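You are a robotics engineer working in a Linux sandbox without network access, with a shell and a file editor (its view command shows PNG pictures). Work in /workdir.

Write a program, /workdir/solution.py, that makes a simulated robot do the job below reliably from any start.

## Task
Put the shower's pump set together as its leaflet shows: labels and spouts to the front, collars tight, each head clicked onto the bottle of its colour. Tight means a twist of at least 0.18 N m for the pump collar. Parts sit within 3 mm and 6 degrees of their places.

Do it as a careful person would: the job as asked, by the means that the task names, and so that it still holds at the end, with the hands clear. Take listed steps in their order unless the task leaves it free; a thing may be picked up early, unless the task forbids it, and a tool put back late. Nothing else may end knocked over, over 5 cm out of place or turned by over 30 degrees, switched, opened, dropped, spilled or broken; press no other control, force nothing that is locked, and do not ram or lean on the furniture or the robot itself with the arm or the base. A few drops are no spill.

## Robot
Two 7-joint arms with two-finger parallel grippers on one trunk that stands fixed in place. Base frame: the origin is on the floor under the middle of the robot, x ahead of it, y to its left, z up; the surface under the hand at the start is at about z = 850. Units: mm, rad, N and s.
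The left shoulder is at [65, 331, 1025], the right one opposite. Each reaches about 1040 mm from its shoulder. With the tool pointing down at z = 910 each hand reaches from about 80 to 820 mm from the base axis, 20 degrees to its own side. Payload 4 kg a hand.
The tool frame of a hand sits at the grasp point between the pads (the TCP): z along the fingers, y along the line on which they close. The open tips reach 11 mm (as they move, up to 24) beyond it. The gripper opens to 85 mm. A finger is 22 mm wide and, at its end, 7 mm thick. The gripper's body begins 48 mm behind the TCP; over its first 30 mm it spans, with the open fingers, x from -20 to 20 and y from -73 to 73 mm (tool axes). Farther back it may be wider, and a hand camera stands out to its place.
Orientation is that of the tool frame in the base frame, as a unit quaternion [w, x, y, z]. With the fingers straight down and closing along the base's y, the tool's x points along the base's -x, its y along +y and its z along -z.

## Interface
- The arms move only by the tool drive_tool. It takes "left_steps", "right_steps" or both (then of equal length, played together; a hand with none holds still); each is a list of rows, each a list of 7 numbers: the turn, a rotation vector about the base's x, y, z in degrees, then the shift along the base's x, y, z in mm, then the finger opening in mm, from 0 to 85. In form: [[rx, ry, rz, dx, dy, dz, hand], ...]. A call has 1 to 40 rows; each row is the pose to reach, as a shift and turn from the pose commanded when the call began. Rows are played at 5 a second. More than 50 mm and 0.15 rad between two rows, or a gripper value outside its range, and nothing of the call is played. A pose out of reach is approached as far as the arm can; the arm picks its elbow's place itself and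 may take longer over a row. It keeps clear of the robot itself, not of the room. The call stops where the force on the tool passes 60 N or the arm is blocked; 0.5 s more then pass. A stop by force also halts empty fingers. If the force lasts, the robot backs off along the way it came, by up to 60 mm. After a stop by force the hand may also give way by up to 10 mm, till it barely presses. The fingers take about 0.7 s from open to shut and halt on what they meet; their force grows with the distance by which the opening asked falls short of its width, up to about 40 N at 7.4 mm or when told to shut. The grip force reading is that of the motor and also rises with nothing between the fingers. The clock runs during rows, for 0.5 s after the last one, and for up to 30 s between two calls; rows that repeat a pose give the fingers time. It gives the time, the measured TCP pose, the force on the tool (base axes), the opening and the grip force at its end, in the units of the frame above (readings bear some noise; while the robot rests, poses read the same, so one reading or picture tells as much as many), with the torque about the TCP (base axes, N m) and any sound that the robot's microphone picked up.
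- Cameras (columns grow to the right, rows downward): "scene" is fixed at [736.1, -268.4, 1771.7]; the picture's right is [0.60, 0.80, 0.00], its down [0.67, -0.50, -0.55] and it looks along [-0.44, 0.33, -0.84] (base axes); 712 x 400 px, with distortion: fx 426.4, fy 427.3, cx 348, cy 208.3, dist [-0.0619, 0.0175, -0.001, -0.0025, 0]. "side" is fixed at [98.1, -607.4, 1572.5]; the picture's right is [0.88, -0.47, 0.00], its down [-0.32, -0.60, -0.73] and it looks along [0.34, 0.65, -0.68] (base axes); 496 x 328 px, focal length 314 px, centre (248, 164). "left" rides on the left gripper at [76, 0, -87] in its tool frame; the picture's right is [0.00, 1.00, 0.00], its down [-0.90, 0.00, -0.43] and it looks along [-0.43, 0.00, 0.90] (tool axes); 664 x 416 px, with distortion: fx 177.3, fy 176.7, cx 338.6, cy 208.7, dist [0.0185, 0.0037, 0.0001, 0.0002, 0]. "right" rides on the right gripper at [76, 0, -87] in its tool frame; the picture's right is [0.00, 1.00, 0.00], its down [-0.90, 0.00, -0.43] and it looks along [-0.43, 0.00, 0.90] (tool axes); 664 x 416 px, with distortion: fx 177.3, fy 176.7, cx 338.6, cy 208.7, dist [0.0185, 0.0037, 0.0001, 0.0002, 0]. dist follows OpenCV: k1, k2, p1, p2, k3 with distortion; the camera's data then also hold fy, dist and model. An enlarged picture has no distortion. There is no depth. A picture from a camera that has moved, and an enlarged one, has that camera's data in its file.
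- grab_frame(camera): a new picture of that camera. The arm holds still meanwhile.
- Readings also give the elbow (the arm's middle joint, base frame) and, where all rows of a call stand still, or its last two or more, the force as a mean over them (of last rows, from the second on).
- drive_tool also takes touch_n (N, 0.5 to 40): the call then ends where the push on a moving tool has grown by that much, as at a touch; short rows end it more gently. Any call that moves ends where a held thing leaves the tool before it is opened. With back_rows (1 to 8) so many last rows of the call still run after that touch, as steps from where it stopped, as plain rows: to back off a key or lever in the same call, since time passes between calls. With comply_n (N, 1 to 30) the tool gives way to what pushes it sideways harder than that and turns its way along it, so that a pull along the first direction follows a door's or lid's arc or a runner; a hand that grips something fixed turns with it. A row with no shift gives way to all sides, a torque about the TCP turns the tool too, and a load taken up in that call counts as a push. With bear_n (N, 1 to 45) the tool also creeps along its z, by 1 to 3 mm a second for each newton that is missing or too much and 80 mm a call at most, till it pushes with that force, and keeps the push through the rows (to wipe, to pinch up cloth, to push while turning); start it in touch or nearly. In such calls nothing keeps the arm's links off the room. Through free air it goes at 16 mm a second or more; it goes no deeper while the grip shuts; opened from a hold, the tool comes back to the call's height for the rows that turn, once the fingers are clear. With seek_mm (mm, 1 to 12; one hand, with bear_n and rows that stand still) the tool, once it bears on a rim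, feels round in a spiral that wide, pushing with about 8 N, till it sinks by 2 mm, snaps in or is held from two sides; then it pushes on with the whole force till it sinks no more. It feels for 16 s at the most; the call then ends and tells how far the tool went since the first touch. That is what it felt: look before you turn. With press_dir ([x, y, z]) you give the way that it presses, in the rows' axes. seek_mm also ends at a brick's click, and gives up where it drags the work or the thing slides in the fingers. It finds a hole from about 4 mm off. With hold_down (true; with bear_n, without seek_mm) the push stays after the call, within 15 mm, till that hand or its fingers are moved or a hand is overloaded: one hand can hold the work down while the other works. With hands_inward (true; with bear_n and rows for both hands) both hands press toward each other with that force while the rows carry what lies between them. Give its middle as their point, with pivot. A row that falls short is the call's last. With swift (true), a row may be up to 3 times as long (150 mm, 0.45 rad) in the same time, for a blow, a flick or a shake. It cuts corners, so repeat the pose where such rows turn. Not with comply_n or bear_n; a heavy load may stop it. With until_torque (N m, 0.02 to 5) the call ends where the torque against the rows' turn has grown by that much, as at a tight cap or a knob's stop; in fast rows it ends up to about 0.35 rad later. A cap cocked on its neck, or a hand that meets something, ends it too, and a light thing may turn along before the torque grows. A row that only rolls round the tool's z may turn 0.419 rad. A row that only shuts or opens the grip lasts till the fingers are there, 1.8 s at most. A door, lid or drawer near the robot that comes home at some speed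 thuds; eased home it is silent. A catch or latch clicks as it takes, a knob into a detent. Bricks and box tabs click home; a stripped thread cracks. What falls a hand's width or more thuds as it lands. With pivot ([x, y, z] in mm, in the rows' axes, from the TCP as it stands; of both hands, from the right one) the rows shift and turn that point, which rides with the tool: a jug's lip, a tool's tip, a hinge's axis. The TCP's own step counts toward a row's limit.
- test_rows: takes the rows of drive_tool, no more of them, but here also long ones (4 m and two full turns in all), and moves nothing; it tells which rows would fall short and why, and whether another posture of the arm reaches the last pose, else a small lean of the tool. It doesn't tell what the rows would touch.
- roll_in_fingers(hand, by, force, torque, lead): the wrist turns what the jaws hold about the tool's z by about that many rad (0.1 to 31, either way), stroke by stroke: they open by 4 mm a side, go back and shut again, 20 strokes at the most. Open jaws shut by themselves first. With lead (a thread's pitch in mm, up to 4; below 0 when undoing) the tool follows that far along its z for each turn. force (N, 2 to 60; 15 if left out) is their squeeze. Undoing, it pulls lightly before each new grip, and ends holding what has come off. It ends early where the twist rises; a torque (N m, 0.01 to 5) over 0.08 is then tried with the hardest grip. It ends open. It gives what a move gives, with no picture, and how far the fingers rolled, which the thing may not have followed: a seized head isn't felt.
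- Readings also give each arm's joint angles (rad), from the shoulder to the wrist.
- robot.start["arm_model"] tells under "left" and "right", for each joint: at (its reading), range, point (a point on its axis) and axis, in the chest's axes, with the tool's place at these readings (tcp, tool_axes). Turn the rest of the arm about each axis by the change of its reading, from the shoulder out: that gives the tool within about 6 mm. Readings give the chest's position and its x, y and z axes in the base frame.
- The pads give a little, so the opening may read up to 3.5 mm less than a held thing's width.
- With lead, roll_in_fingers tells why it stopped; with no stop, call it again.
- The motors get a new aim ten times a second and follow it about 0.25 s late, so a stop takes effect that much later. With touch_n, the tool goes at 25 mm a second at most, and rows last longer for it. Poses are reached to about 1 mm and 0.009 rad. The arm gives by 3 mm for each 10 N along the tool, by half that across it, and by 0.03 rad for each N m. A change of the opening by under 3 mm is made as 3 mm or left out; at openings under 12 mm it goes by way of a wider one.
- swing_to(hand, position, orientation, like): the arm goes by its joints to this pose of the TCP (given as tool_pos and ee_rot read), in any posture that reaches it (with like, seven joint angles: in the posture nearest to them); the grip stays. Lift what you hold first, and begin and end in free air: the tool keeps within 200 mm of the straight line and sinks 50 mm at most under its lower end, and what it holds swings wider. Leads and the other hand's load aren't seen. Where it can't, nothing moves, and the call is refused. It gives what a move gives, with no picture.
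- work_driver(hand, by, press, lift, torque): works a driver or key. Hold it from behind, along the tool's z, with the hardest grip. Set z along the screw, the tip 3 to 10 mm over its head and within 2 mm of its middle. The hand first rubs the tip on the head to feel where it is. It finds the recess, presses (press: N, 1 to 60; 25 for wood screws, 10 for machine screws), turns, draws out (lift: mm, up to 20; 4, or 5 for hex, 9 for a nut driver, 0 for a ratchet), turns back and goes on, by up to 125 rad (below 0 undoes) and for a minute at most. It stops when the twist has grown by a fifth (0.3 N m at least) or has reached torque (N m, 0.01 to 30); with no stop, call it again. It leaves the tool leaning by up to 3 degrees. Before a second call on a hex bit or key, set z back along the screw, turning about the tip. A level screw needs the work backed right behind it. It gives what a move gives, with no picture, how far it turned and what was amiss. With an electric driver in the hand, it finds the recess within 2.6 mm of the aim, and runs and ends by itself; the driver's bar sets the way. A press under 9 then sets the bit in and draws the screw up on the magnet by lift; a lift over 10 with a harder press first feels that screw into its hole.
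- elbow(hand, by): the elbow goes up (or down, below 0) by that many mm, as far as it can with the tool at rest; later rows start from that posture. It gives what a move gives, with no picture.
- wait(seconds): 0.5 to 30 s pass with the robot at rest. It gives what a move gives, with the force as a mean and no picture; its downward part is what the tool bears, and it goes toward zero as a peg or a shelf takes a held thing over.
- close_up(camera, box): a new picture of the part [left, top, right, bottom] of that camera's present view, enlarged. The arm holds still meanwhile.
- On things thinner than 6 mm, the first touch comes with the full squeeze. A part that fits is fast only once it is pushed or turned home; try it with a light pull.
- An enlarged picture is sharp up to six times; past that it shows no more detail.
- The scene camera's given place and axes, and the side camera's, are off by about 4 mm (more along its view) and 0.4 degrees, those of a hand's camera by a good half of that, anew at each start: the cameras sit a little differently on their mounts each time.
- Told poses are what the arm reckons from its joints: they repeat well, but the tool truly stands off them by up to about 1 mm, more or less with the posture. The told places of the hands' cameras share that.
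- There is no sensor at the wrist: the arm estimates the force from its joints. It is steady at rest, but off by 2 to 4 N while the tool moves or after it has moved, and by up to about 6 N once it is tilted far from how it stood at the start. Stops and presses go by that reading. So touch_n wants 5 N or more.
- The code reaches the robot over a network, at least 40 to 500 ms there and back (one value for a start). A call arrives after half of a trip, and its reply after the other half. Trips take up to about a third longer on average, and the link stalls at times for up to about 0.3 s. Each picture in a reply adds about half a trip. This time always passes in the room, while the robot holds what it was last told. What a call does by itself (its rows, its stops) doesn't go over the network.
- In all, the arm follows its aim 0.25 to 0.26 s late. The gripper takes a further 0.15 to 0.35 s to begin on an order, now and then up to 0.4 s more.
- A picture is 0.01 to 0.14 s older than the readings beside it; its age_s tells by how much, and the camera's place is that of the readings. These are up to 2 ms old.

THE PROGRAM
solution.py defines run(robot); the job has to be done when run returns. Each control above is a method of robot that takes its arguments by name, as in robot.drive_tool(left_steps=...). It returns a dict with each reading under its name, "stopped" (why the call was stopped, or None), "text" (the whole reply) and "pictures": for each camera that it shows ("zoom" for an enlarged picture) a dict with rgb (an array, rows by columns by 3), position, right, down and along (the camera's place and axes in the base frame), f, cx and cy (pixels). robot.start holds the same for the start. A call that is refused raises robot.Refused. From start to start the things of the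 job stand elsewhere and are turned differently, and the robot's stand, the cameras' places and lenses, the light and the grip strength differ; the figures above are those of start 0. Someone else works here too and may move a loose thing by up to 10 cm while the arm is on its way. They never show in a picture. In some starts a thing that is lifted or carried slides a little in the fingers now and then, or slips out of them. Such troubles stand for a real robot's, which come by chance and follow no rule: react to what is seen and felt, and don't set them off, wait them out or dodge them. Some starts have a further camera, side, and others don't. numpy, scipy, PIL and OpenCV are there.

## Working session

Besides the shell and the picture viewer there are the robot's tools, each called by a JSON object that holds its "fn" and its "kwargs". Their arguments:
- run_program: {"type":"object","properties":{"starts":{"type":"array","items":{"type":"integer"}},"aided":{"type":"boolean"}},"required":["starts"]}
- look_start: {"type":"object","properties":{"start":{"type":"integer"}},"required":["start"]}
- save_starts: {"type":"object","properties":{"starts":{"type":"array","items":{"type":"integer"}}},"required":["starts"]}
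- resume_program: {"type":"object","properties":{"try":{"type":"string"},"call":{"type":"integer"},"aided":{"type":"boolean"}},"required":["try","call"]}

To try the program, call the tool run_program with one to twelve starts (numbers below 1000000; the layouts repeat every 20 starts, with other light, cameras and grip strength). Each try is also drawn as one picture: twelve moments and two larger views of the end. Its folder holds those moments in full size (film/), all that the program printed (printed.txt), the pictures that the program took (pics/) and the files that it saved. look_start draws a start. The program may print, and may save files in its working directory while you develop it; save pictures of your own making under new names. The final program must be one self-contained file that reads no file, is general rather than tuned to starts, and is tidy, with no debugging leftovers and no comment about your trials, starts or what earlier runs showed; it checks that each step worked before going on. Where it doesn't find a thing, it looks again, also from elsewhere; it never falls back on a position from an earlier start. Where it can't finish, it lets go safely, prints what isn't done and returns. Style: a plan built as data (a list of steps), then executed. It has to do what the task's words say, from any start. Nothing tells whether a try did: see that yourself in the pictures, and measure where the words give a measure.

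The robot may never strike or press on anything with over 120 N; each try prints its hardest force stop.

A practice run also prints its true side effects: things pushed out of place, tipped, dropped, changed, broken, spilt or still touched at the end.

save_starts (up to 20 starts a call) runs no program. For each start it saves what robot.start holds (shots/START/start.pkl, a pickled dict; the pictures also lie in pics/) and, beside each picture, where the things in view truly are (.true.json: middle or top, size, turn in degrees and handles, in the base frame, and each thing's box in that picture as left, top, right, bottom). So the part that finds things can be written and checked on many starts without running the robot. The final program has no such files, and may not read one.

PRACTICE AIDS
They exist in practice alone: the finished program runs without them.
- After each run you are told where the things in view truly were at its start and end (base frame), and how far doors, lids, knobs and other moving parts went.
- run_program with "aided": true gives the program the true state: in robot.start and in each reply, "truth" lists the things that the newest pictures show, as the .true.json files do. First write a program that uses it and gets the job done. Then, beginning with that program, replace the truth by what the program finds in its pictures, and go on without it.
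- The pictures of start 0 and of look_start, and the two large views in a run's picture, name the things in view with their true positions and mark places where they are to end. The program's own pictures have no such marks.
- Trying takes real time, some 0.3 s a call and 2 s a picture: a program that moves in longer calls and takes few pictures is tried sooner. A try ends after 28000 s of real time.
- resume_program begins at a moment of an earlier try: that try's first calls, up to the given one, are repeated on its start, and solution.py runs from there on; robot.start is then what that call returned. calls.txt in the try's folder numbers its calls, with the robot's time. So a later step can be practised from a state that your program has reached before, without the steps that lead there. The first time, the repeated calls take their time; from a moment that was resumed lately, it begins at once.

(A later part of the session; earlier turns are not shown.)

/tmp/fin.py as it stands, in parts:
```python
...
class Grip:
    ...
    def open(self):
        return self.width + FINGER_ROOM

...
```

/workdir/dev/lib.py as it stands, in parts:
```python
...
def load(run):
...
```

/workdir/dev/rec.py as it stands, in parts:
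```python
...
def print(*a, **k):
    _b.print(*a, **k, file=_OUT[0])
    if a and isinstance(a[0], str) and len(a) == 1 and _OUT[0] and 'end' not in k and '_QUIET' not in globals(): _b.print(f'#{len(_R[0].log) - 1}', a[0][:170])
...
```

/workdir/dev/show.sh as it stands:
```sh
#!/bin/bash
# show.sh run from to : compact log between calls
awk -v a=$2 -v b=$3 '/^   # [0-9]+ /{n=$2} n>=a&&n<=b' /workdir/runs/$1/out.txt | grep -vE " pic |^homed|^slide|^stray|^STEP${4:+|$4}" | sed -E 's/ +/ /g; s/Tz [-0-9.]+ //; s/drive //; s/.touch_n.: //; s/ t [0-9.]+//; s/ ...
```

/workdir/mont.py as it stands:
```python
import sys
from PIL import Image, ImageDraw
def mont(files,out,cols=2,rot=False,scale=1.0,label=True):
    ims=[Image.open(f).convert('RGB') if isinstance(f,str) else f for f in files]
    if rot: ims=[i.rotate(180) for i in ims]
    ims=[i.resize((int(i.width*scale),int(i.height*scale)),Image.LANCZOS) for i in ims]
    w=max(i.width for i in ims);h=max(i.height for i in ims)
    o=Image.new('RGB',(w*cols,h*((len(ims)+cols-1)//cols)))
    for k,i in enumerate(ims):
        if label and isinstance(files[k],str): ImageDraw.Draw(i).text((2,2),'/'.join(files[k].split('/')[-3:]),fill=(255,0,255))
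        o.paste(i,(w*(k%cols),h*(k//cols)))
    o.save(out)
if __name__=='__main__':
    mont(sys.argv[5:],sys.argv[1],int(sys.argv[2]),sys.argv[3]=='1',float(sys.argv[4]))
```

```bash
cd /workdir; cat src/60_fitter.py src/70_plan.py
```

```text
# ---------------------------------------------------------------------------
# Fitting the parts, and checking the work.
# ---------------------------------------------------------------------------

THREAD_LEAD = 3.0
TIGHTENING_TORQUE = 0.3
AIMS = ((0, 0), (0, 0), (0.8, 0), (-0.8, 0), (0, 0.8), (0, -0.8))


class BaseMissing(Trouble):
    """What a part goes into does not show where it was."""


class Fitter:
    """Carries out the steps of the plan, and checks each of them."""

    def __init__(self, scout):
        self.scout, self.bench, self.hands = scout, scout.bench, Hands(scout)
        self.chosen, self.seated, self.stiff = {}, [], set()

    def part_of(self, joint):
        if joint not in self.chosen:
            free = [part for part in self.bench.parts if part.name == joint.part and part not in self.chosen.values()]
            self.chosen[joint] = min(free, key=lambda part: part.pose is None)
        return self.chosen[joint]

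    def base_of(self, joint):
        return self.chosen[joint.base] if joint.base else self.bench.caddy

    def goal(self, joint, height=0.0):
        """The part's pose at a height over its seat: upright, facing front, in line with the mouth."""
        base = self.base_of(joint)
        x, y, _ = carry(base.pose, (*joint.seat[:2], base.height))
        return shift(x, y, self.bench.table + joint.level + height) @ turn(z=heading(self.bench.caddy.pose[:, 0]))

    def offset(self, joint):
        """How the part lies off its seat, as last seen."""
        return inv(self.goal(joint)) @ self.part_of(joint).pose

    def working_arm(self, point):
        return min(self.scout.arms.values(), key=lambda arm: norm(arm.aim[:3, 3] - point))

    def both_views(self, point, width):
        """Close-ups by the working hand and by the watching one."""
        arm = self.working_arm(point)
        own, watch = arm.look(point, width), self.scout.other(arm).look(point, width)
        watch.tool = shift(*-watch.camera.skew) @ watch.tool
        return own, watch

    def measure(self, joint):
        """Fits the held part and its base to the pictures of both hands."""
        load, base, bench = self.hands.load, self.base_of(joint), self.bench
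        part, pinch = load.part, UP * load.grip.height
        top, low = carry(load.pose, UP * part.height), self.goal(joint)[:3, 3]
        low[2] = base.pose[2, 3] + base.height - 10
        own, watch = self.both_views((top + low) / 2, top[2] - low[2] + 2 * part.shape.half[1] + 40)
        tool, hand = own.tool, [(own.hand, own.tool)]

        def outlines(thing, pose, others):
            return [Outline(own, thing.shape, pose, others), Outline(watch, thing.shape, pose, others + hand)]

        checkpoint(load.arm.robot, self, joint, name="me")  # DEV
        if part.kind == "bottle":
            load.note_turn(own)
        held, place = tool @ load.hold, base.pose
        of_part = outlines(part, held, bench.bodies())
        of_base = outlines(base, place, [*bench.bodies(base), (part.shape, held)])
        swings = [tool @ nudged(load.hold, (0, 0, 0, 0, pitch, 0), pinch) for pitch in around(15, 1)]
        slid = best_trial(of_part, swings, grid(around(7, 0.7), [0], around(7, 0.7)) @ tool[:3, :3].T, 0.6)
        print("slide?", round(support(of_part, held), 2), round(support(of_part, slid), 2))  # DEV
        if support(of_part, slid) > support(of_part, held) + 0.15:
            held = slid
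        place = best_trial(of_base, [place], grid(around(4, 0.5), around(4, 0.5), [0]), 0.6)
        skews = grid(around(3.7, 0.4), around(3.7, 0.4), [0]) @ watch.pose[:3, :3].T - watch.camera.skew
        votes = [each.agreement(pose, skews, 0.5) for each, pose in ((of_part[1], held), (of_base[1], place))]
        skew = skews[np.argmax(sum(votes) - norm(skews, axis=1))]

        def poses(change):
            return tool @ nudged(inv(tool) @ held, change[:6], pinch), nudged(place, change[6:12], UP * base.height)

        def seen_at(change):
            eyes = inv(own.pose), inv(watch.pose) @ shift(*(skew + change[12:]))
            return [eye @ pose for pose in poses(change) for eye in eyes]

        in_hand = np.array([2, 0.5, 2, 0.5, 3, 2 * (part.kind == "head")]) * (0.15 if part.kind == "spring" else 1)
        change = fit(of_part + of_base, seen_at, (*in_hand, 1.5, 1.5, 0.5, 0.3, 0.3, 0 if base.round else 1, 1, 1, 1))
        shares = [support([each], each.view.pose @ seen) for each, seen in zip(of_part + of_base, seen_at(change))]
        held, place = poses(change)
        d = inv(tool) @ held  # DEV
        print("MEAS", part.name, "hold", carry(d, pinch) - carry(load.hold, pinch), turn_vector(d @ inv(load.hold)), "base", (place - base.pose)[:3, 3], "off", watch.camera.skew + skew + change[12:], np.array(shares))  # DEV
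        dbg2(f"meas {part.name}", zip(of_part + of_base, seen_at(change)))  # DEV
        if not load.is_held() or max(shares[:2]) < 0.4:
            raise Trouble(f"the {part.name} does not show in the hand")
        load.hold = inv(tool) @ held
        if max(shares[2:]) < 0.5:
            raise BaseMissing(f"the {base.name} does not show where it was")
        base.pose = shift(z=(base.pose - place)[2, 3]) @ place
        if min(shares[2:]) > 0.6:
            watch.camera.skew = watch.camera.skew + skew + change[12:]

    def inspect(self, joint, height=0.0):
        """Finds the part near that height over its seat, in the pictures of both hands."""
        part, pose = self.part_of(joint), self.goal(joint, height)
        views = self.both_views(carry(pose, UP * (part.height - 15)), max(100, 5 * part.shape.half[1]))
        others = [*self.bench.bodies(part), (views[0].hand, views[0].tool)]
        outlines, aside = outlines_of(views, part.shape, pose, others), around(4, 0.5)
        pose = best_trial(outlines, [pose], grid(aside, aside, span(-6, 14, 0.5)), 0.6)
        if not part.round:
            pose = best_trial(outlines, [pose @ turn(z=yaw) for yaw in around(30, 1)], np.zeros((1, 3)), 0.6)
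        pose, share = align(views, part.shape, pose, 1, (1, 1, 1, 1, 1, 0 if part.round else 2), others)
        print("INSP", part.name, fmt(inv(self.goal(joint, height)) @ pose), round(share, 2))  # DEV
        dbg(f"insp {part.name}", [(view, part.shape, pose, others) for view in views])  # DEV
        if share < 0.45:
            raise Trouble(f"the {part.name} does not show in its place")
        part.pose = pose

    def inspect_bore(self, joint):
        """Looks down the barrel: its far wall only brightens upward, unless a spring's coils stand before it."""
        mouth = self.goal(joint, joint.mouth)[:3, 3]
        arm = self.working_arm(mouth)
        off = ((arm.aim @ arm.camera.mount)[:3, 3] - mouth)[:2]
        arm.move(arm.eased(shift(*(22 * unit(off) - off)) @ arm.aim))
        view = arm.look(mouth, 60)
        sides = [shift(*mouth) @ turn(z=heading(mouth - view.eye) + angle) for angle in around(40, 5)]
        wall = np.array([carry(side, grid([6.5], [0], span(-36, -4, 0.5))) for side in sides])
        light = np.median(sample(view.rgb.mean(2), view.project(wall)), 0) + 10
        print("BORE", round((light / np.maximum.accumulate(light)).min(), 2))  # DEV
        if (light / np.maximum.accumulate(light)).min() > 0.85:
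            raise Trouble("the spring does not show in its barrel")
        self.part_of(joint).pose = self.goal(joint)

    def look_in_seat(self, joint):
        if joint.part == "spring":
            self.inspect_bore(joint)
        else:
            self.inspect(joint, joint.rest)

    def is_in(self, joint):
        """Whether the part, as last seen, stands upright and has entered its base."""
        part = self.part_of(joint)
        if part.pose is None:
            return False
        off = self.offset(joint)
        upright = lean_of(off) < 5 and (part.round or abs(heading(off[:, 0])) < 45)
        return upright and norm(off[:2, 3]) < 5 and off[2, 3] < joint.entry

    def lower(self, joint):
        """Brings the held part over its seat and lowers it.

        A part that lands on the rim is lifted, measured anew and then aimed a little aside. One
        that has entered is never lifted, since it might take its base along, but pushed on.
        """
        load = self.hands.load
        arm, part = load.arm, load.part
        _, spin = self.hands.placing(arm, part, inv(load.hold), self.goal(joint, joint.release))

        def pose(height):
            return self.goal(joint, height) @ turn(z=spin)

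        high = self.bench.top() + HEADROOM
        over = high - pose(0)[2, 3]
        load.bring(pose(over), high)
        self.scout.take_turn(arm)
        self.measure(joint)
        if norm((pose(over) - load.pose)[:3, 3]) > 3:
            load.bring(pose(over), high)
        for aside in AIMS:
            arm.approach(pose(joint.mouth + 5) @ inv(load.hold))
            self.measure(joint)
            start = shift(*aside) @ pose(joint.mouth + 2) @ inv(load.hold)
            start = arm.home_in(start, load.hold[:3, 3]) @ start
            end = shift(z=joint.release - joint.mouth - 2) @ start
            if part.kind == "bottle":
                load.lead_in(start)
            for _ in range(2):
                arm.feel(end, 6)
                short = (arm.pose - end)[2, 3]
                print("DOWN", part.name, (load.pose - self.goal(joint, joint.release))[:3, 3])  # DEV
                if short < 1.5:
                    return
            if not load.is_held():
                raise Trouble(f"the {part.name} slipped out of the fingers")
            if joint.release + short < joint.entry:
                if part.kind != "collar":
                    arm.feel(shift(z=-10) @ end, 20)
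                    print("PUSH", part.name, (load.pose - self.goal(joint, joint.release))[:3, 3])  # DEV
                    arm.play([arm.pose])
                    self.stiff.add(joint)
                return
        raise Trouble(f"the {part.name} did not go in")

    def fetch(self, joint):
        """Gets the part into a hand that holds it by its top.

        A bottle that lay is first stood up again, so that its label can be looked for.
        """
        part, hands, goal = self.part_of(joint), self.hands, self.goal(joint, joint.release)
        if not hands.load:
            hands.take(part, goal)
        if not hands.load.by_top:
            hands.pass_over(goal)
            if part.kind == "bottle":
                hands.put_back()
                raise Trouble(f"the {part.name} had to be stood up")

    def locate(self, joint):
        """Looks for a lost part; one that was lost over its seat may have ended in it."""
        part = self.part_of(joint)
        if part.last_seen is not None and norm(part.last_seen[:2] - self.goal(joint)[:2, 3]) < 25:
            with contextlib.suppress(Trouble):
                self.look_in_seat(joint)
        if part.pose is None:
            self.scout.search(part)

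    def insert(self, joint):
        """Puts the part into its base, or onto it."""
        part = self.part_of(joint)
        if part.pose is None and not self.hands.load:
            self.locate(joint)
        if not self.is_in(joint):
            self.fetch(joint)
            for arm in self.scout.arms.values():
                arm.heard = ""
            try:
                self.lower(joint)
            except BaseMissing:
                self.hands.put_back()
                self.scout.follow_caddy(self.seated)
                raise
            self.hands.let_go()
            self.look_in_seat(joint)
        if not self.is_in(joint):
            raise Trouble(f"the {part.name} has not gone in straight")
        self.seated.append(part)

    def stand_over(self, point, opening, azimuths=(0,)):
        """Brings a hand upright with its tips round the point."""
        place = point + UP * tip_of(opening)
        near = self.working_arm(place)
        for arm in (near, self.scout.other(near), near):
            pose = min((tool_pose(place, azimuth) for azimuth in azimuths), key=lambda pose: abs(arm.wrist_turn(pose)))
            if arm.reaches(shift(z=20) @ pose):
                break
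        self.scout.take_turn(arm)
        arm.travel(pose, self.bench.top() + 2 * HEADROOM, opening)
        return arm

    def has_snapped(self):
        return any("snap" in arm.heard for arm in self.scout.arms.values())

    def press(self, joint):
        """Presses a part home with the shut finger tips, and looks at it."""
        arm = self.stand_over(self.goal(joint, joint.mouth + self.part_of(joint).height)[:3, 3], 0)
        arm.feel(shift(z=-joint.mouth - 40) @ arm.aim, 40)
        if not self.has_snapped():
            arm.bear_down()
        arm.step(30 * UP, 5)
        arm.climb(self.bench.top() + 2 * HEADROOM)
        arm.set_grip(42)
        self.inspect(joint)

    def settle(self, joint):
        """Makes sure that the part is down; one that went in stiffly or stands proud is pressed."""
        if joint in self.stiff or abs(self.offset(joint)[2, 3]) > 1.8:
            self.press(joint)
        if abs(self.offset(joint)[2, 3]) > 2.5:
            raise Trouble(f"the {joint.part} is not down in its place")

    def tighten(self, joint):
        """Screws the collar down until it turns no further under a twist well over the one asked for."""
        collar = self.part_of(joint)
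        arm, tight = self.stand_over(carry(collar.pose, UP * collar.height) + UP * (0.5 - collar.height), 48), False
        for by in (24.0, 3.0, 3.0, 3.0):
            reply = arm.call("roll_in_fingers", hand=arm.side, by=by, lead=THREAD_LEAD, torque=TIGHTENING_TORQUE)
            tight = "torque asked" in str(reply["stopped"]) and reply["fingers rolled"] < 0.2
            if tight:
                break
        arm.aim, arm.grip = arm.pose, min(85.0, arm.opening)
        arm.climb(arm.aim[2, 3] + LIFT)
        self.inspect(joint)
        if not tight or self.offset(joint)[2, 3] > 1.8:
            raise Trouble("the collar is not tight yet")

    def straighten(self, joint):
        """Turns the spout to the front if it is off, while the head is still loose on its stem."""
        head, grip, yaw = self.part_of(joint), TOP_GRIPS["head"], heading(self.offset(joint)[:, 0])
        if abs(yaw) > 2.5:
            spout = heading(head.pose[:, 1])
            arm = self.stand_over(carry(head.pose, UP * (grip.height - grip.depth)), grip.open, (spout, spout + 180))
            arm.set_grip(grip.width - grip.squeeze)
            arm.play(arm.way_to(arm.aim @ turn(z=yaw), 5))
            arm.set_grip(grip.open)
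            arm.step(LIFT * UP, 8)
            self.inspect(joint)
        if abs(heading(self.offset(joint)[:, 0])) > 4:
            raise Trouble(f"the spout of the {head.name} does not point to the front")

    def click(self, joint):
        """Presses the head until it is heard to snap on."""
        self.press(joint)
        off = self.offset(joint)
        if not self.has_snapped() or abs(off[2, 3]) > 2.5:
            raise Trouble(f"the {joint.part} has not clicked on")
        if abs(heading(off[:, 0])) > 6:
            raise Trouble(f"the {joint.part} has turned away from the front")


# ---------------------------------------------------------------------------
# The plan.
# ---------------------------------------------------------------------------


@dataclass(frozen=True, eq=False)
class Joint:
    """Where a part sits on the part of another joint, or in the caddy.

    The seat is where its foot ends. The others are heights over the seat: where it first meets its
    base, where it has surely entered, where it is let go, and where it rests until it is made fast.
    """

    part: str
    base: "Joint"
    seat: tuple
    mouth: float
    entry: float
    release: float
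    rest: float = 0.0

    @property
    def level(self):
        return self.seat[2] + (self.base.level if self.base else 0.0)

    @property
    def root(self):
        return self.base.root if self.base else self

    def __str__(self):
        return f"the {self.part} of the {self.root.part}" if self.base else f"the {self.part}"


@dataclass(frozen=True)
class Step:
    action: str
    joint: Joint

    def __str__(self):
        return f"{self.action} {self.joint}"


def make_plan():
    """The leaflet's steps, in its order."""
    bottles = [Joint(f"{colour} bottle", None, (*pocket, 18), 24, 14, 0.5) for colour, pocket in POCKETS.items()]
    barrels = [Joint("barrel", bottle, (0, 0, 6), 46, 32, 9.5) for bottle in bottles]
    springs = [Joint("spring", barrel, (0, 0, 72), 38, 33, 29) for barrel in barrels]
    pistons = [Joint("piston", barrel, (0, 0, 94), 16, 13.5, 0.5) for barrel in barrels]
    collars = [Joint("collar", barrel, (0, 0, 96), 42, 12, 8.3, 8) for barrel in barrels]
    heads = [Joint(f"{colour} head", collar, (0, 0, 33), 9, 7, 1.2, 1.2) for colour, collar in zip(POCKETS, collars)]
    brush = Joint("brush", None, (*BRUSH_SOCKET, 18), 26, 16, 0.7)
    funnel = Joint("funnel", None, (*FUNNEL_SOCKET, 18), 22, 12, 0.7)
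    stages = [
        (bottles + barrels, ("insert", "settle")),
        (springs, ("insert",)),
        (pistons, ("insert", "settle")),
        (collars, ("insert", "tighten")),
        (heads, ("insert", "straighten", "click")),
        ([brush, funnel], ("insert", "settle")),
    ]
    return [Step(action, joint) for joints, actions in stages for joint in joints for action in actions]


def carry_out(fitter, step):
    print("STEP", step, now())  # DEV
    try:
        getattr(fitter, step.action)(step.joint)
    except Trouble:
        fitter.hands.withdraw()
        raise


def run(robot):
    readings = dict(robot.start)
    scout = Scout({side: Arm(robot, side, readings) for side in ("left", "right")}, Bench())
    fitter, plan = Fitter(scout), make_plan()
    try:
        scout, fitter, plan = restore(robot, scout, fitter, plan) or (scout.survey(), (scout, fitter, plan))[1]  # DEV: scout.survey()
        while plan:
            checkpoint(robot, scout, fitter, plan)  # DEV
            devretry(fitter, plan, plan[0], [functools.partial(carry_out, fitter, plan[0])] * 7)  # DEV: retry(plan[0], [functools.partial(carry_out, fitter, plan[0])] * 12)
            plan.pop(0)
    except Trouble as trouble:
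        print(f"{trouble}. Not done: {'; '.join(map(str, plan))}.")
    try:
        fitter.hands.put_back()
        for arm in scout.arms.values():
            scout.take_turn(arm)
    except Trouble as trouble:
        print(f"The hands could not be taken clear: {trouble}")
```

```bash
cd /workdir; dev/show.sh 041_start123 60 135 | cut -c1-220 | head -70
```

```text
label orange bottle [0. 0. 0. 1.]
label green bottle [0. 0. 0. 1.]
label blue bottle [0. 0. 0.01 1. ]
grasp left 0.7 108 [ -0. 0. 124.56] lean [-0. -0.] yaw 36.0
 # 62 l [531.5, 389.9, 1064.3] F [-0.9, -1.4, 1.8] op 33.5 0.0  
 # 63 l {8} [531.3, 390.3, 1019.2] F [-0.4, -2.0, 0.3] op 33.5 0.1  
PICK orange bottle [531.27 389.97 854.65] lean [-0.14 0.07] yaw -89.9 moved [ 0.21 -0.13 -0.02] 0.86
 # 65 l {8} [531.6, 390.5, 979.5] F [-0.2, -0.7, 1.2] op 33.5 0.1  
 # 66 l [531.6, 390.6, 979.5] F [-0.1, -0.7, 1.2] op 23.6 21.7  
 # 67 l [531.5, 390.3, 1025.1] F [0.1, -0.6, -0.8] op 23.6 22.0  
 # 68 l [531.1, 390.5, 1119.1] F [0.5, -1.4, 0.6] op 23.6 21.7  
 # 69 l [381.2, 179.8, 1119.6] F [0.1, -0.7, 0.0] op 23.6 22.1  
turned 0.0 0.83
MEAS orange bottle hold [ 0.29 -0.05 -0.74] [-0.25 -0.13 0. ] base [-0.69 0.75 -0.23] off [0.06 0.05 0.17] [0.81 0.89 0.92 0.92]
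 # 72 l {8} [380.3, 180.3, 1021.3] F [-0.5, -1.0, 0.7] op 23.6 22.0  
turned 0.2 0.83
MEAS orange bottle hold [-0.28 0.05 0.36] [ 0.07 0.19 -0. ] base [ 0.07 -0.24 -0.05] off [ 0.05 -0.49 0.43] [0.81 0.88 0.88 0.86]
 # 75 l [380.8, 180.3, 1019.9] F [-0.2, -0.8, 0.9] op 23.6 21.5  
 # 76 l [380.9, 180.1, 1018.1] F [-0.2, -1.2, 1.2] op 23.6 21.6  
 # 77 l [380.7, 180.1, 1020.1] F [0.0, -1.6, 1.6] op 23.6 21.5  
 # 78 l [380.5, 180.3, 1018.9] F [0.1, -0.8, 1.5] op 23.6 22.0  
 # 79 l {10} [380.9, 180.7, 1009.2] F [2.2, -0.7, 0.7] op 23.6 21.9  
 # 80 l {6} [380.8, 180.7, 993.1] F [-0.7, -0.6, 1.2] op 23.6 22.3  
DOWN orange bottle [0.14 0.59 0.39]
 # 81 l [380.8, 180.7, 993.1] F [-0.8, -0.3, 0.7] op 34.1 0.0  
 # 82 l [380.2, 180.9, 1038.2] F [-1.4, -0.5, 1.3] op 34.1 0.2  
INSP orange bottle [-0.66 -0.4 0.44] lean [0.06 0.21] yaw 0.2 0.85
grasp left 0.7 108 [ -0. 0. 124.56] lean [-0. -0.] yaw 36.0
 # 85 l [531.1, 475.7, 1064.2] F [0.0, -1.8, 0.9] op 34.1 0.0  
 # 86 l {8} [530.9, 475.8, 1019.0] F [-0.3, -1.1, 0.2] op 34.1 0.0  
PICK green bottle [531.38 475.83 854.68] lean [-0.08 0.08] yaw -89.9 moved [ 0.32 -0.65 -0.01] 0.87
 # 88 l {8} [531.9, 475.5, 979.1] F [0.4, -1.9, 1.0] op 34.1 0.2  
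 # 89 l [531.9, 475.5, 979.2] F [0.4, -1.9, 1.1] op 23.6 21.9  
 # 90 l [531.4, 475.4, 1024.5] F [-0.8, -0.2, -0.1] op 23.6 21.9  
 # 91 l [531.5, 475.7, 1131.0] F [-1.8, -0.7, 0.3] op 23.6 21.9  
 # 92 l [453.7, 156.6, 1131.5] F [-0.3, -0.7, 0.3] op 23.6 21.1  
turned 0.1 0.81
MEAS green bottle hold [ 0.02 -0.11 -0.63] [-0.31 0.07 0. ] base [-0.04 0.46 -0.03] off [ 0.12 -0.21 0.06] [0.79 0.88 0.9 0.91]
 # 95 l {8} [453.5, 157.5, 1020.2] F [-1.0, -0.9, 0.7] op 23.6 22.2  
turned 0.1 0.83
MEAS green bottle hold [-0.1 0.1 0.21] [0.17 0.09 0. ] base [ 0.13 -0.49 0.01] off [-0.1 -0.32 0.15] [0.83 0.85 0.86 0.91]
 # 98 l [453.7, 157.5, 1019.3] F [-1.0, -1.3, 1.2] op 23.6 21.8  
 # 99 l [454.3, 157.3, 1017.7] F [-1.4, -0.7, 1.5] op 23.6 21.6  
 # 100 l [454.0, 157.6, 1019.1] F [-1.3, -0.6, 1.1] op 23.6 21.7  
 # 101 l {10} [459.6, 160.8, 1016.4] F [-1.0, -1.4, 3.2] op 23.6 21.9   22 : touch
 # 102 l {6} [461.5, 161.3, 1015.6] F [-0.2, -0.9, 1.6] op 23.6 21.4   4 : touch
DOWN green bottle [ 8.08 3.94 23.27]
 # 103 l {6} [461.6, 161.0, 1015.7] F [0.0, -1.0, 1.1] op 23.6 21.7   4 : touch
DOWN green bottle [ 8.14 3.89 23.37]
 # 104 l {8} [453.5, 157.7, 1021.0] F [-0.6, -1.1, -1.1] op 23.6 22.3  
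turned 1.4 0.57
MEAS green bottle hold [-2.11 -0.06 -0.47] [-0.45 -0.23 -0. ] base [1.62 2.54 0.33] off [-0.13 -0.9 -0.21] [0.8 0.77 0.47 0.41]
 # 107 l [453.6, 157.4, 1130.7] F [-1.2, -0.6, 0.4] op 23.6 22.0  
 # 108 l [533.8, 478.1, 1130.3] F [-1.5, -1.8, 0.7] op 23.6 21.8  
 # 109 l [534.1, 477.5, 1023.2] F [-1.7, -1.1, 0.7] op 23.6 21.8  
 # 110 l {6} [533.7, 477.6, 979.0] F [-1.4, -1.2, 2.5] op 23.6 21.9  
 # 111 l [533.7, 477.6, 977.9] F [-0.8, -1.2, 0.6] op 34.1 0.2  
 # 112 l [533.6, 477.4, 1023.3] F [0.0, -0.4, 0.1] op 34.1 0.1  
 # 113 l [533.6, 477.8, 1069.8] F [-1.0, -0.7, 0.0] op 34.1 0.0  
 # 114 l [457.0, 106.1, 1159.7] F [-1.3, -1.4, 0.8] op 85.2 0.2  
 # 117 l [349.8, 135.7, 1135.2] F [-0.5, -0.9, 0.1] op 85.2 0.0  
 # 120 l [474.3, 301.3, 1162.6] F [-1.2, -2.8, 0.8] op 85.2 0.0  
fixture caddy [449.91 138.2 849.73] lean [0. 0.] yaw -20.8 0.73 1
Could not yet insert the green bottle: the caddy does not show where it was.
 # 123 l [525.5, 321.5, 1156.2] F [-0.4, -2.0, 1.0] op 85.2 0.0  
 # 126 l [435.2, 477.1, 1134.3] F [-0.1, -0.6, 1.9] op 85.2 0.1  
 # 129 l [516.6, 522.4, 1153.9] F [-0.4, -1.3, 1.4] op 85.2 0.1  
SEEN green bottle [530.64 475.73 911.45] 1.05
 # 132 l [463.6, 476.0, 1073.2] F [-0.9, -1.0, 1.2] op 85.2 0.0  
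 # 134 l [562.4, 477.1, 1093.9] F [-2.0, -1.8, 0.2] op 85.2 0.1  
```

```bash
cd /workdir; dev/show.sh 041_start127 55 100 | cut -c1-220 | head -50; cat dev/trial.py; python -c "
import json;d=json.load(open('dev/trials.json'));print(str(d)[:900])"
```

```text
label orange bottle [0. 0. 0.89 0. ]
label green bottle [0.16 0. 0.13 1. ]
label blue bottle [0. 0. 0.17 1. ]
grasp left 1.5 108 [ 0. 0. 124.56] lean [-0. 0.] yaw -36.0
 # 57 l [432.5, 340.6, 1064.9] F [-1.4, 1.9, 2.0] op 33.6 0.1  
 # 58 l {8} [432.1, 340.4, 1019.6] F [0.3, -0.5, 0.3] op 33.6 0.1  
PICK orange bottle [431.92 340.4 855.02] lean [-0.21 0.1 ] yaw -90.0 moved [-0.37 -0.04 0.04] 0.84
 # 60 l {8} [432.0, 340.3, 979.6] F [-1.0, -0.3, 2.3] op 33.6 0.0  
 # 61 l [432.1, 340.3, 979.7] F [-0.9, -0.2, 2.5] op 23.5 18.1  
 # 62 l [431.7, 341.3, 1024.9] F [-1.1, 1.4, -0.6] op 23.5 17.8  
 # 63 l [431.6, 341.1, 1119.4] F [-1.6, 0.0, -0.9] op 23.5 18.3  
 # 64 l [312.8, 3.8, 1119.9] F [-1.5, 1.9, -0.2] op 23.5 18.7  
turned 0.2 0.8
MEAS orange bottle hold [ 0.03 0.04 -0.77] [-0.17 -0.1 0. ] base [0.46 0.57 0.29] off [-0.95 0.47 -1.04] [0.79 0.83 0.93 0.84]
 # 67 l {8} [313.7, 4.8, 1020.3] F [-0.4, 1.7, -0.4] op 23.5 18.1  
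turned 0.2 0.79
MEAS orange bottle hold [-0.08 0.01 0.1 ] [-0.02 0.08 0. ] base [-0.18 -0.32 0.29] off [-0.82 -0.51 -0.21] [0.78 0.85 0.95 0.79]
 # 70 l [313.5, 5.0, 1019.5] F [-0.4, 1.0, -0.1] op 23.5 18.0  
 # 71 l [313.4, 3.8, 1018.1] F [0.0, 1.2, 0.0] op 23.5 17.9  
 # 72 l [313.4, 3.9, 1019.1] F [-0.7, 1.0, -0.3] op 23.5 18.4  
 # 73 l [313.5, 4.0, 1018.3] F [-0.8, 1.1, -0.5] op 23.5 18.3  
 # 74 l [313.5, 4.5, 1019.7] F [-1.6, 1.4, -0.7] op 23.5 19.0  
 # 75 l [312.2, 4.6, 1017.8] F [-1.1, 2.3, 0.0] op 23.5 18.3  
 # 76 l {10} [313.1, 5.1, 1007.6] F [-2.5, 2.9, 2.3] op 24.1 19.0  
 # 77 l {6} [312.7, 4.7, 1002.6] F [-1.5, 0.9, 0.8] op 24.1 19.6   7 : touch
DOWN orange bottle [-0.17 0.3 10.23]
 # 78 l {6} [312.7, 4.8, 1002.5] F [-1.6, 0.8, 1.0] op 24.1 19.2   3 : touch
DOWN orange bottle [-0.22 0.64 10.13]
 # 79 l {20} [310.8, 5.0, 992.4] F [-2.1, 1.1, 0.8] op 24.4 19.6   15 : touch
PUSH orange bottle [-3.38 0.86 0.04]
 # 80 l [310.8, 5.0, 992.4] F [-2.2, 1.3, 0.4] op 24.4 19.5  
 # 81 l [311.5, 4.0, 992.6] F [-2.0, -0.8, 0.3] op 34.4 0.1  
 # 82 l [311.3, 4.3, 1038.0] F [-1.8, 1.0, -0.2] op 34.4 0.1  
INSP orange bottle [1.07 5.84 2.81] lean [-0.07 -0.83] yaw -3.3 0.42
Could not yet insert the orange bottle: the orange bottle does not show in its place.
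INSP orange bottle [0.86 5.97 2.91] lean [ 0.14 -0.47] yaw -2.4 0.43
 # 87 l [311.6, 4.4, 1080.2] F [-1.8, -0.4, -0.3] op 34.4 0.0  
 # 88 l [325.6, 374.5, 1079.5] F [-2.1, 0.6, -0.5] op 34.4 0.0  
 # 89 r [362.9, 5.4, 1161.6] F [0.2, 1.5, -0.8] op 85.1 0.0  
 # 92 r [209.7, 2.8, 1132.6] F [0.8, 0.0, -0.4] op 85.1 0.0  
 # 95 r [360.3, -155.1, 1161.8] F [0.3, -0.1, -0.5] op 85.1 0.1  
SEEN orange bottle [302.97 8.39 922.61] 0.98
 # 98 r [231.1, 7.1, 1081.2] F [1.4, 0.9, -0.6] op 85.1 0.0  
 # 100 r [329.3, 6.8, 1104.6] F [0.4, 1.0, 0.3] op 85.1 0.2  

# dev: drop trials
_QUIET = True
_mk = make_plan
def make_plan():
    plan = _mk(); J = {str(s.joint): s.joint for s in plan}; out = []
    spec = __import__('json').load(open('/workdir/dev/trials.json'))
    for s in plan:
        n = spec.get(str(s.joint), 0)
        if s.action == 'insert': out += [Step('trial', s.joint)] * n + [Step('tidy', s.joint)] * (n > 0 and not str(s.joint).startswith(('the barrel', 'the green bottle', 'the blue bottle')))
        if s.joint.part.split()[-1] in ('bottle', 'barrel'): out.append(s)
    return out
_RNG = []
def _truth(robot, part, point):
    for e in robot.log[::-1]:
        if e[2].get('truth'):
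            T = e[2]['truth']; T = T['things'] if isinstance(T, dict) else T
            T = [t for t in T if part.kind in t['name'].split()[-1] and 'centre' in t]
            return min(T, key=lambda t: norm(np.array(t['centre']) - point), default=None)
def _trial(self, joint):
    part, hands, robot = self.part_of(joint), self.hands, self.scout.arms['left'].robot
    if not _RNG: _RNG.append(np.random.default_rng(int(robot.start['pictures']['left']['rgb'].sum())))
    if len(robot.log) > 1350 or getattr(part, 'dropped', 0) and len(robot.log) - part.dropped > 200 and not hands.load or getattr(part, 'nf', 0): raise Trouble('FORCED END')
    if part.pose is None and not hands.load:
        try: self.scout.search(part)
        except Trouble as t:
            part.nf = 'not found' in str(t); raise
    self.fetch(joint); load = hands.load; arm = load.arm; high = self.bench.top() + HEADROOM + 30 * (part.kind in ('collar', 'head', 'brush', 'funnel'))
    _, spin = hands.placing(arm, part, inv(load.hold), self.goal(joint, joint.release))
    goal = self.goal(joint) @ turn(z=spin); goal[2, 3] = high
    if getattr(part, 'dropped', 0):
        load.bring(goal, high); mid = carry(load.pose, part.shape.middle); arm.look(mid, 200); t = _truth(robot, part, mid)
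        print('RESULT', part.name, 'calls', len(robot.log) - part.dropped, t and (np.array(t['centre']) - mid, t['tilt'])); part.dropped = 0
        return
    frac = _RNG[0].uniform(0.1, 0.92); way = goal[:3, 3] - part.home[:3, 3]; way[2] = 0
    at = shift(*(-(1 - frac) * way)) @ goal
    load.bring(shift(*(-70 * unit(way))) @ at, high)
    rows = [[0, 0, 0, *(35 * k * unit(way)), arm.grip if k < 2 else load.grip.width + 8] for k in (1, 2, 3, 3, 3)]
    arm.call('drive_tool', **{f'{arm.side}_steps': np.array(rows, float).tolist()}); arm.aim = arm.pose; arm.set_grip(load.grip.open)
    part.dropped = len(robot.log); print('DROP', part.name, round(frac, 2), fmt(load.pose))
    raise Trouble('FORCED DROP')
def _tidy(self, joint):
    load = self.hands.load; self.hands.put_back()
    if load and load.by_top: load.part.pose = load.part.home
Fitter.base_of = lambda s, j: s.bench.caddy if not j.base else s.base_of(j.base) if s.chosen.get(j.base) not in s.seated else s.chosen[j.base]
Fitter.trial, Fitter.tidy = _trial, _tidy
_exam = Scout.examine
def _examine(self, part, place):
    _exam(self, part, place); t = _truth(self.arms['left'].robot, part, place)
    print('TRUTH', t and (np.array(t['centre']), t['tilt']), 'err', t and part.pose is not None and (part.middle - t['centre'], round(lean_of(part.pose))))
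Scout.examine = _examine
{'the blue bottle': 1, 'the barrel of the blue bottle': 1, 'the spring of the green bottle': 3, 'the piston of the green bottle': 2, 'the collar of the green bottle': 2, 'the green head of the green bottle': 2, 'the brush': 1, 'the funnel': 1}
```

```bash
cd /workdir/dev; cat j.py; python j.py 041_123:100-104 | cut -c1-420 | head -40; echo; python j.py 041_127:75-80 | cut -c1-420 | head -40; ls ../runs/041_start123 | grep -E '^d0(09|10)' ; ls ../runs/041_start127 | grep -E '^d00[678]'
```

```text
import sys,pickle,numpy as np,glob
from lib import *
for a in sys.argv[1:]:
    run,_,rng=a.partition(':'); L=pickle.load(open(glob.glob(f'/workdir/runs/{run.replace("_","_start")}')[0]+'/log.pkl','rb')); print(run)
    for r in rng.split(','):
      lo,_,hi=r.partition('-')
      for n in range(int(lo),int(hi or lo)+1):
        name,k,r=L[n]
        if name=='close_up': continue
        h=k.get('hand') or ('left' if 'left_steps' in k else 'right')
        if 'refused' in r: print(n,name,h[0],r['refused'][:150]); continue
        p=shift(*r[h+'_tool_pos']); p[:3,:3]=Rotation.from_quat(np.roll(r[h+'_ee_rot'],-1)).as_matrix(); az,t=azimuth_and_tilt(p)
        x=' | '.join(l for l in r['text'].split('\n') if not l.startswith(('left_','right_','chest','t:')))
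        I=lambda v:' '.join(str(int(round(u))) for u in v)
        print(n,name[:2],h[0],'row',I(k[h+'_steps'][-1][:6]) if h+'_steps' in k else '','| at',I(p[:3,3]),'az',I([az]),'tilt',I(t[:2]),'| j',I(np.degrees(r[h+'_joint angles'])),'|',x[:110])
041_123
100 dr l row 0 0 0 0 0 2 | at 454 158 1019 az 18 tilt 0 0 | j 26 18 4 90 -1 72 -40 | left joints allow a turn about the tool's z of: [4.887, -3.316]
101 dr l row 0 0 0 0 0 -12 | at 460 161 1016 az 18 tilt 0 0 | j 26 19 4 89 -2 72 -39 | left joints allow a turn about the tool's z of: [4.712, -3.316] | stopped in row 22 (left hand): the force on 
102 dr l row 0 0 0 -6 -3 -24 | at 462 161 1016 az 18 tilt 0 0 | j 26 19 4 89 -1 72 -39 | left joints allow a turn about the tool's z of: [4.712, -3.316] | stopped in row 4 (left hand): the force on t
103 dr l row 0 0 0 -8 -4 -23 | at 462 161 1016 az 18 tilt 0 0 | j 26 19 4 89 -1 72 -39 | left joints allow a turn about the tool's z of: [4.712, -3.316] | stopped in row 4 (left hand): the force on t
104 dr l row 0 0 0 -8 -4 5 | at 454 158 1021 az 18 tilt 0 0 | j 26 18 4 89 -2 73 -40 | left joints allow a turn about the tool's z of: [4.712, -3.316]

041_127
75 dr l row 0 0 0 0 0 -2 | at 312 5 1018 az 20 tilt 0 0 | j 48 16 -6 93 2 72 -74 | left joints allow a turn about the tool's z of: [5.411, -1.92]
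76 dr l row 0 0 0 1 0 -10 | at 313 5 1008 az 20 tilt 1 0 | j 47 17 -6 94 2 70 -74 | left joints allow a turn about the tool's z of: [5.411, -1.92]
77 dr l row 0 0 0 0 0 -16 | at 313 5 1003 az 20 tilt 0 0 | j 47 17 -6 95 2 69 -74 | left joints allow a turn about the tool's z of: [5.411, -1.92] | stopped in row 7 (left hand): the force on th
78 dr l row 0 0 0 0 -1 -10 | at 313 5 1002 az 20 tilt 0 0 | j 47 17 -6 95 2 69 -74 | left joints allow a turn about the tool's z of: [5.411, -1.92] | stopped in row 3 (left hand): the force on th
79 dr l row 0 0 0 0 -1 -20 | at 311 5 992 az 21 tilt 0 1 | j 47 18 -6 96 2 67 -75 | left joints allow a turn about the tool's z of: [5.411, -1.92] | stopped in row 15 (left hand): the force on t
80 dr l row 0 0 0 0 0 0 | at 311 5 992 az 21 tilt 0 1 | j 47 18 -6 96 2 67 -75 | left joints allow a turn about the tool's z of: [5.411, -1.92]
d0094_meas_green_bottle.jpg
d0097_meas_green_bottle.jpg
d0106_meas_green_bottle.jpg
d0066_meas_orange_bottle.jpg
d0069_meas_orange_bottle.jpg
d0084_insp_orange_bottle.jpg
d0086_insp_orange_bottle.jpg
```

```bash
cd /workdir/dev; cat > /tmp/a.py <<'E'
import sys,pickle,numpy as np
np.set_printoptions(precision=1,suppress=True,linewidth=200)
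for run,ns in (('041_start123',(79,100,101,102,103)),('041_start127',(75,76,77,78,79,80))):
    L=pickle.load(open(f'/workdir/runs/{run}/log.pkl','rb'))
    for n in ns:
        name,k,r=L[n]
        print(run,n,r['t'],r['stopped'],r['left_ft_torque'],r['left_wrist_force'])
    print(np.array(L[ns[2] if '123' in run else 76][1]['left_steps'])[4::5])
    for n in range(len(L)):
        if 60<n<125 and L[n][2].get('truth'):
            T=L[n][2]['truth'];T=T['things'] if isinstance(T,dict) else T
            print(n,[(t['name'][:6],t.get('centre') or t.get('top'),t.get('turn',t.get('yaw')),t.get('tilt')) for t in T if 'caddy' in t['name'] or ('bottle' in t['name'] and ('orange' in t['name'] or ('123' in run and 'green' in t['name'])))]) if n in (66,69,71,74,84,86,94,97,106) else 0
E
python /tmp/a.py; cd ..; rm -f v/*.png; python mont.py v/a.png 1 0 0.9 runs/041_start123/d0097_meas_green_bottle.jpg runs/041_start123/d0106_meas_green_bottle.jpg runs/041_start127/d0069_meas_orange_bottle.jpg
```

```text
041_start123 79 153.9 None [0.2, -0.2, 0.09] [2.2, -0.7, 0.7]
041_start123 100 191.3 None [0.06, -0.12, 0.05] [-1.3, -0.6, 1.1]
041_start123 101 196.3 stopped in row 22 (left hand): the force on the tool changed by as much as was asked; the commanded pose now lies on the row's line, as far along as the tool got [0.03, -0.05, 0.04] [-1.0, -1.4, 3.2]
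041_start123 102 197.6 stopped in row 4 (left hand): the force on the tool changed by as much as was asked; the commanded pose now lies on the row's line, as far along as the tool got [0.06, -0.22, -0.02] [-0.2, -0.9, 1.6]
041_start123 103 199.0 stopped in row 4 (left hand): the force on the tool changed by as much as was asked; the commanded pose now lies on the row's line, as far along as the tool got [0.11, -0.09, 0.03] [0.0, -1.0, 1.1]
[[ -3.2   6.3   0.   10.4   5.4   1.5  19.5]
 [ -3.2   6.3   0.   10.4   5.4  -3.5  19.5]
 [ -3.2   6.3   0.   16.7   8.6  -3.5  19.5]
 [ -0.   -0.    0.    3.1   1.6  -8.5  19.5]
 [ -0.   -0.    0.    0.    0.  -11.5  19.5]]
66 [('shower', [447.0, 134.0, 872.0], -18.0, 0)]
69 [('shower', [447.0, 134.0, 872.0], -18.0, 0)]
71 [('shower', [447.0, 134.0, 872.0], -18.0, 0)]
74 [('shower', [447.0, 134.0, 872.0], -18.0, 0)]
84 [('shower', [447.0, 134.0, 872.0], -18.0, 0)]
86 [('shower', [447.0, 134.0, 872.0], -18.0, 0)]
94 [('shower', [447.0, 134.0, 872.0], -18.0, 0)]
97 [('shower', [447.0, 134.0, 872.0], -18.0, 0)]
106 [('shower', [451.0, 137.0, 872.0], -21.0, 0)]
041_start127 75 134.1 None [-0.49, -0.16, 0.07] [-1.1, 2.3, 0.0]
041_start127 76 139.6 None [0.02, -0.12, -0.13] [-2.5, 2.9, 2.3]
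041_start127 77 141.7 stopped in row 7 (left hand): the force on the tool changed by as much as was asked; the commanded pose now lies on the row's line, as far along as the tool got [-0.23, -0.11, -0.1] [-1.5, 0.9, 0.8]
041_start127 78 142.9 stopped in row 3 (left hand): the force on the tool changed by as much as was asked; the commanded pose now lies on the row's line, as far along as the tool got [-0.23, -0.1, -0.17] [-1.6, 0.8, 1.0]
041_start127 79 146.4 stopped in row 15 (left hand): the force on the tool changed by as much as was asked; the commanded pose now lies on the row's line, as far along as the tool got [0.04, -0.11, -0.07] [-2.1, 1.1, 0.8]
041_start127 80 147.1 None [0.03, -0.12, -0.09] [-2.2, 1.3, 0.4]
[[ -6.9  -1.4   0.   -1.8  11.2   3.   19.5]
 [ -6.9  -1.4   0.   -1.8  11.2  -2.   19.5]
 [ -6.9  -1.4   0.   -3.2  18.1  -2.   19.5]
 [ -0.   -0.   -0.   -0.2   3.1  -7.   19.5]
 [ -0.   -0.   -0.    0.5  -0.3 -10.   19.5]]
66 [('shower', [375.0, 54.0, 872.0], 56.0, 0)]
69 [('shower', [375.0, 54.0, 872.0], 56.0, 0)]
71 [('shower', [375.0, 54.0, 872.0], 56.0, 0)]
74 [('shower', [375.0, 54.0, 872.0], 56.0, 0)]
84 [('shower', [369.0, 56.0, 872.0], 54.0, 0)]
86 [('shower', [369.0, 56.0, 872.0], 54.0, 0)]
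94 [('shower', [369.0, 56.0, 872.0], 54.0, 0)]
97 [('shower', [369.0, 56.0, 872.0], 54.0, 0)]
106 [('shower', [369.0, 56.0, 872.0], 54.0, 0)]
```

View /workdir/v/a.png

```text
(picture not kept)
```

```bash
cd /workdir; ls runs/041_start123/pics | sed -n 1,6p; ls runs/041_start123/pics | wc -l; cat > /tmp/a.py <<'E'
import sys,pickle,numpy as np,cv2
L=pickle.load(open(f'/workdir/runs/041_start123/log.pkl','rb'))
for n in (83,84,93,94,96,97,105,106,115,116,118,119,121,122):
    r=L[n][2]
    if r.get('truth'):
        T=r['truth'];T=T['things'] if isinstance(T,dict) else T
        print(n,[(t['name'][:12],t.get('centre'),t.get('turn',t.get('yaw')),t.get('tilt')) for t in T if 'caddy' in t['name'] or ('bottle' in t['name'] and 'brush' not in t['name'])])
print(L[105][2]['pictures']['zoom'].keys())
E
python /tmp/a.py; cat dev/lib.py | head -40
```

```text
000_left.json
000_left.png
000_right.json
000_right.png
000_scene.json
000_scene.png
970
83 [('shower caddy', [447.0, 134.0, 872.0], -18.0, 0), ('empty shampo', [381.0, 179.0, 925.0], -18.0, 0), ('empty condit', [532.0, 476.0, 912.0], -90.0, 0), ('empty body w', [532.0, 304.0, 912.0], -90.0, 0)]
84 [('shower caddy', [447.0, 134.0, 872.0], -18.0, 0), ('empty shampo', [381.0, 179.0, 925.0], -18.0, 0), ('empty condit', [532.0, 476.0, 912.0], -90.0, 0), ('empty body w', [532.0, 304.0, 912.0], -90.0, 0)]
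93 [('shower caddy', [447.0, 134.0, 872.0], -18.0, 0), ('empty shampo', [381.0, 179.0, 925.0], -18.0, 0), ('empty condit', [454.0, 156.0, 1064.0], -18.0, 0), ('empty body w', [532.0, 304.0, 912.0], -90.0, 0)]
94 [('shower caddy', [447.0, 134.0, 872.0], -18.0, 0), ('empty shampo', [381.0, 179.0, 925.0], -18.0, 0), ('empty condit', [454.0, 156.0, 1064.0], -18.0, 0), ('empty body w', [532.0, 304.0, 912.0], -90.0, 0)]
96 [('shower caddy', [447.0, 134.0, 872.0], -18.0, 0), ('empty shampo', [381.0, 179.0, 925.0], -18.0, 0), ('empty condit', [453.0, 157.0, 953.0], -18.0, 0), ('empty body w', [532.0, 304.0, 912.0], -90.0, 0)]
97 [('shower caddy', [447.0, 134.0, 872.0], -18.0, 0), ('empty shampo', [381.0, 179.0, 925.0], -18.0, 0), ('empty condit', [453.0, 157.0, 953.0], -18.0, 0), ('empty body w', [532.0, 304.0, 912.0], -90.0, 0)]
105 [('shower caddy', [451.0, 137.0, 872.0], -21.0, 0), ('empty shampo', [396.0, 184.0, 942.0], -19.0, 13), ('empty condit', [451.0, 156.0, 954.0], -19.0, 1), ('empty body w', [532.0, 304.0, 912.0], -90.0, 0)]
106 [('shower caddy', [451.0, 137.0, 872.0], -21.0, 0), ('empty shampo', [396.0, 184.0, 942.0], -19.0, 13), ('empty condit', [451.0, 156.0, 954.0], -19.0, 1), ('empty body w', [532.0, 304.0, 912.0], -90.0, 0)]
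115 [('shower caddy', [451.0, 137.0, 872.0], -21.0, 0), ('empty shampo', [410.0, 178.0, 920.0], -21.0, 59), ('empty condit', [532.0, 476.0, 912.0], -1.0, 0), ('empty body w', [532.0, 304.0, 912.0], -90.0, 0)]
116 [('shower caddy', [451.0, 137.0, 872.0], -21.0, 0), ('empty shampo', [410.0, 178.0, 920.0], -21.0, 59), ('empty condit', [532.0, 476.0, 912.0], -1.0, 0), ('empty body w', [532.0, 304.0, 912.0], -90.0, 0)]
118 [('shower caddy', [451.0, 137.0, 872.0], -21.0, 0), ('empty shampo', [410.0, 178.0, 920.0], -21.0, 59), ('empty condit', [532.0, 476.0, 912.0], -1.0, 0), ('empty body w', [532.0, 304.0, 912.0], -90.0, 0)]
119 [('shower caddy', [451.0, 137.0, 872.0], -21.0, 0), ('empty shampo', [410.0, 178.0, 920.0], -21.0, 59), ('empty condit', [532.0, 476.0, 912.0], -1.0, 0), ('empty body w', [532.0, 304.0, 912.0], -90.0, 0)]
121 [('shower caddy', [451.0, 137.0, 872.0], -21.0, 0), ('empty shampo', [410.0, 178.0, 920.0], -21.0, 59), ('empty condit', [532.0, 476.0, 912.0], -1.0, 0), ('empty body w', [532.0, 304.0, 912.0], -90.0, 0)]
122 [('shower caddy', [451.0, 137.0, 872.0], -21.0, 0), ('empty shampo', [410.0, 178.0, 920.0], -21.0, 59), ('empty condit', [532.0, 476.0, 912.0], -1.0, 0), ('empty body w', [532.0, 304.0, 912.0], -90.0, 0)]
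dict_keys(['png', 'position', 'right', 'down', 'along', 'f', 'cx', 'cy', 'age_s'])
import sys,glob,pickle,json,time,os
sys.path.insert(0,'/workdir')
from PIL import Image
from mont import mont
exec(compile(''.join(open(f).read() for f in sorted(glob.glob('/workdir/src/*.py'))),'ALL','exec'))
np.set_printoptions(precision=2,suppress=True,linewidth=200)
def load(run):
    log=pickle.load(open(run+'/log.pkl','rb')); files=sorted(glob.glob(run+'/pics/*zoom.png'),key=lambda f:int(os.path.basename(f).split('_')[0])); R=dict(log[0][2]); cams={}
    def pose(h):
        p=shift(*R[h+'_tool_pos']); p[:3,:3]=Rotation.from_quat(np.roll(R[h+'_ee_rot'],-1)).as_matrix(); return p
    for h in('left','right'): cams[h]=Camera(inv(pose(h))@picture_pose(R['pictures'][h]))
    V=[];truth=R.get('truth')
    for i,e in enumerate(log[1:],1):
        n,a,r=e[:3]; R.update(r)
        if n=='close_up':
            p=dict(r['pictures']['zoom']); p['rgb']=cv2.imdecode(p['png'],1) if 'png' in p else np.array(Image.open(files[len(V)]).convert('RGB')); h=a['camera']
            if h not in cams: V.append(None); continue
            t=picture_pose(p)@inv(cams[h].told); t[:3,3]=R[h+'_tool_pos']; v=View(p,cams[h],t,R[h+'_opening']); v.side=h; v.call=i; v.opening=R[h+'_opening']; v.truth=r.get('truth'); V.append(v)
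    return V,cams,truth
def draw(v,items,size=330,crop=True,pad=15):
    """items: list of (shape,pose[,others])"""
    U=[v.project(carry(it[1],Outline(v,*it).points)) for it in items]; uv=np.vstack(U)
    if not len(uv): return Image.new('RGB',(size,size))
    if crop:
        lo,hi=uv.min(0)-pad,uv.max(0)+pad; c=(lo+hi)/2; k=size/max(hi-lo); M=np.array([[k,0,size/2-k*c[0]],[0,k,size/2-k*c[1]]]); im=cv2.warpAffine(v.rgb,M,(size,size),flags=cv2.INTER_CUBIC)
    else: k=1; M=np.eye(3)[:2]; im=v.rgb.copy()
    for u,col in zip(U,itertools.cycle([(0,255,255),(255,0,255),(255,255,0)])):
        for p in u*k+M[:,2]: im[int(round(p[1])),int(round(p[0]))]=col
    return Image.fromarray(im)
SURVEYS=sorted(glob.glob('/workdir/runs/00[78]_*'))
def dimfit(make,d0,sig,obs,pose_spread=(1,1,0,0,0,0),rounds=3,reaches=(5,3,3)):
    """obs: list of (views,pose). Fits dims by keeping the sample count fixed (make must give equal counts)."""
    d=np.array(d0,float); obs=[list(o) for o in obs]
    for it in range(rounds):
        sh=make(d); sens=[make(d+np.eye(len(d))[k]*1e-4) for k in range(len(d))]; H=np.diag(1/np.square(sig)); g=H@(d-d0); allr=[]
        for o in obs:
            o[1],_=align(o[0],sh,o[1],1,pose_spread,reaches=reaches); T=o[1]; R=[];J=[]
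            for v in o[0]:
                P,t,ok=sh.contour(T,v.eye); ok&=v.frames(v.project(P)); ok[ok]=~v.hand.hides(v.tool,P[ok],v.eye,.3); ok[ok]=~sh.hides(T,P[ok],v.eye); ol=Outline(v,sh,T)
                if not ol.count: continue
```

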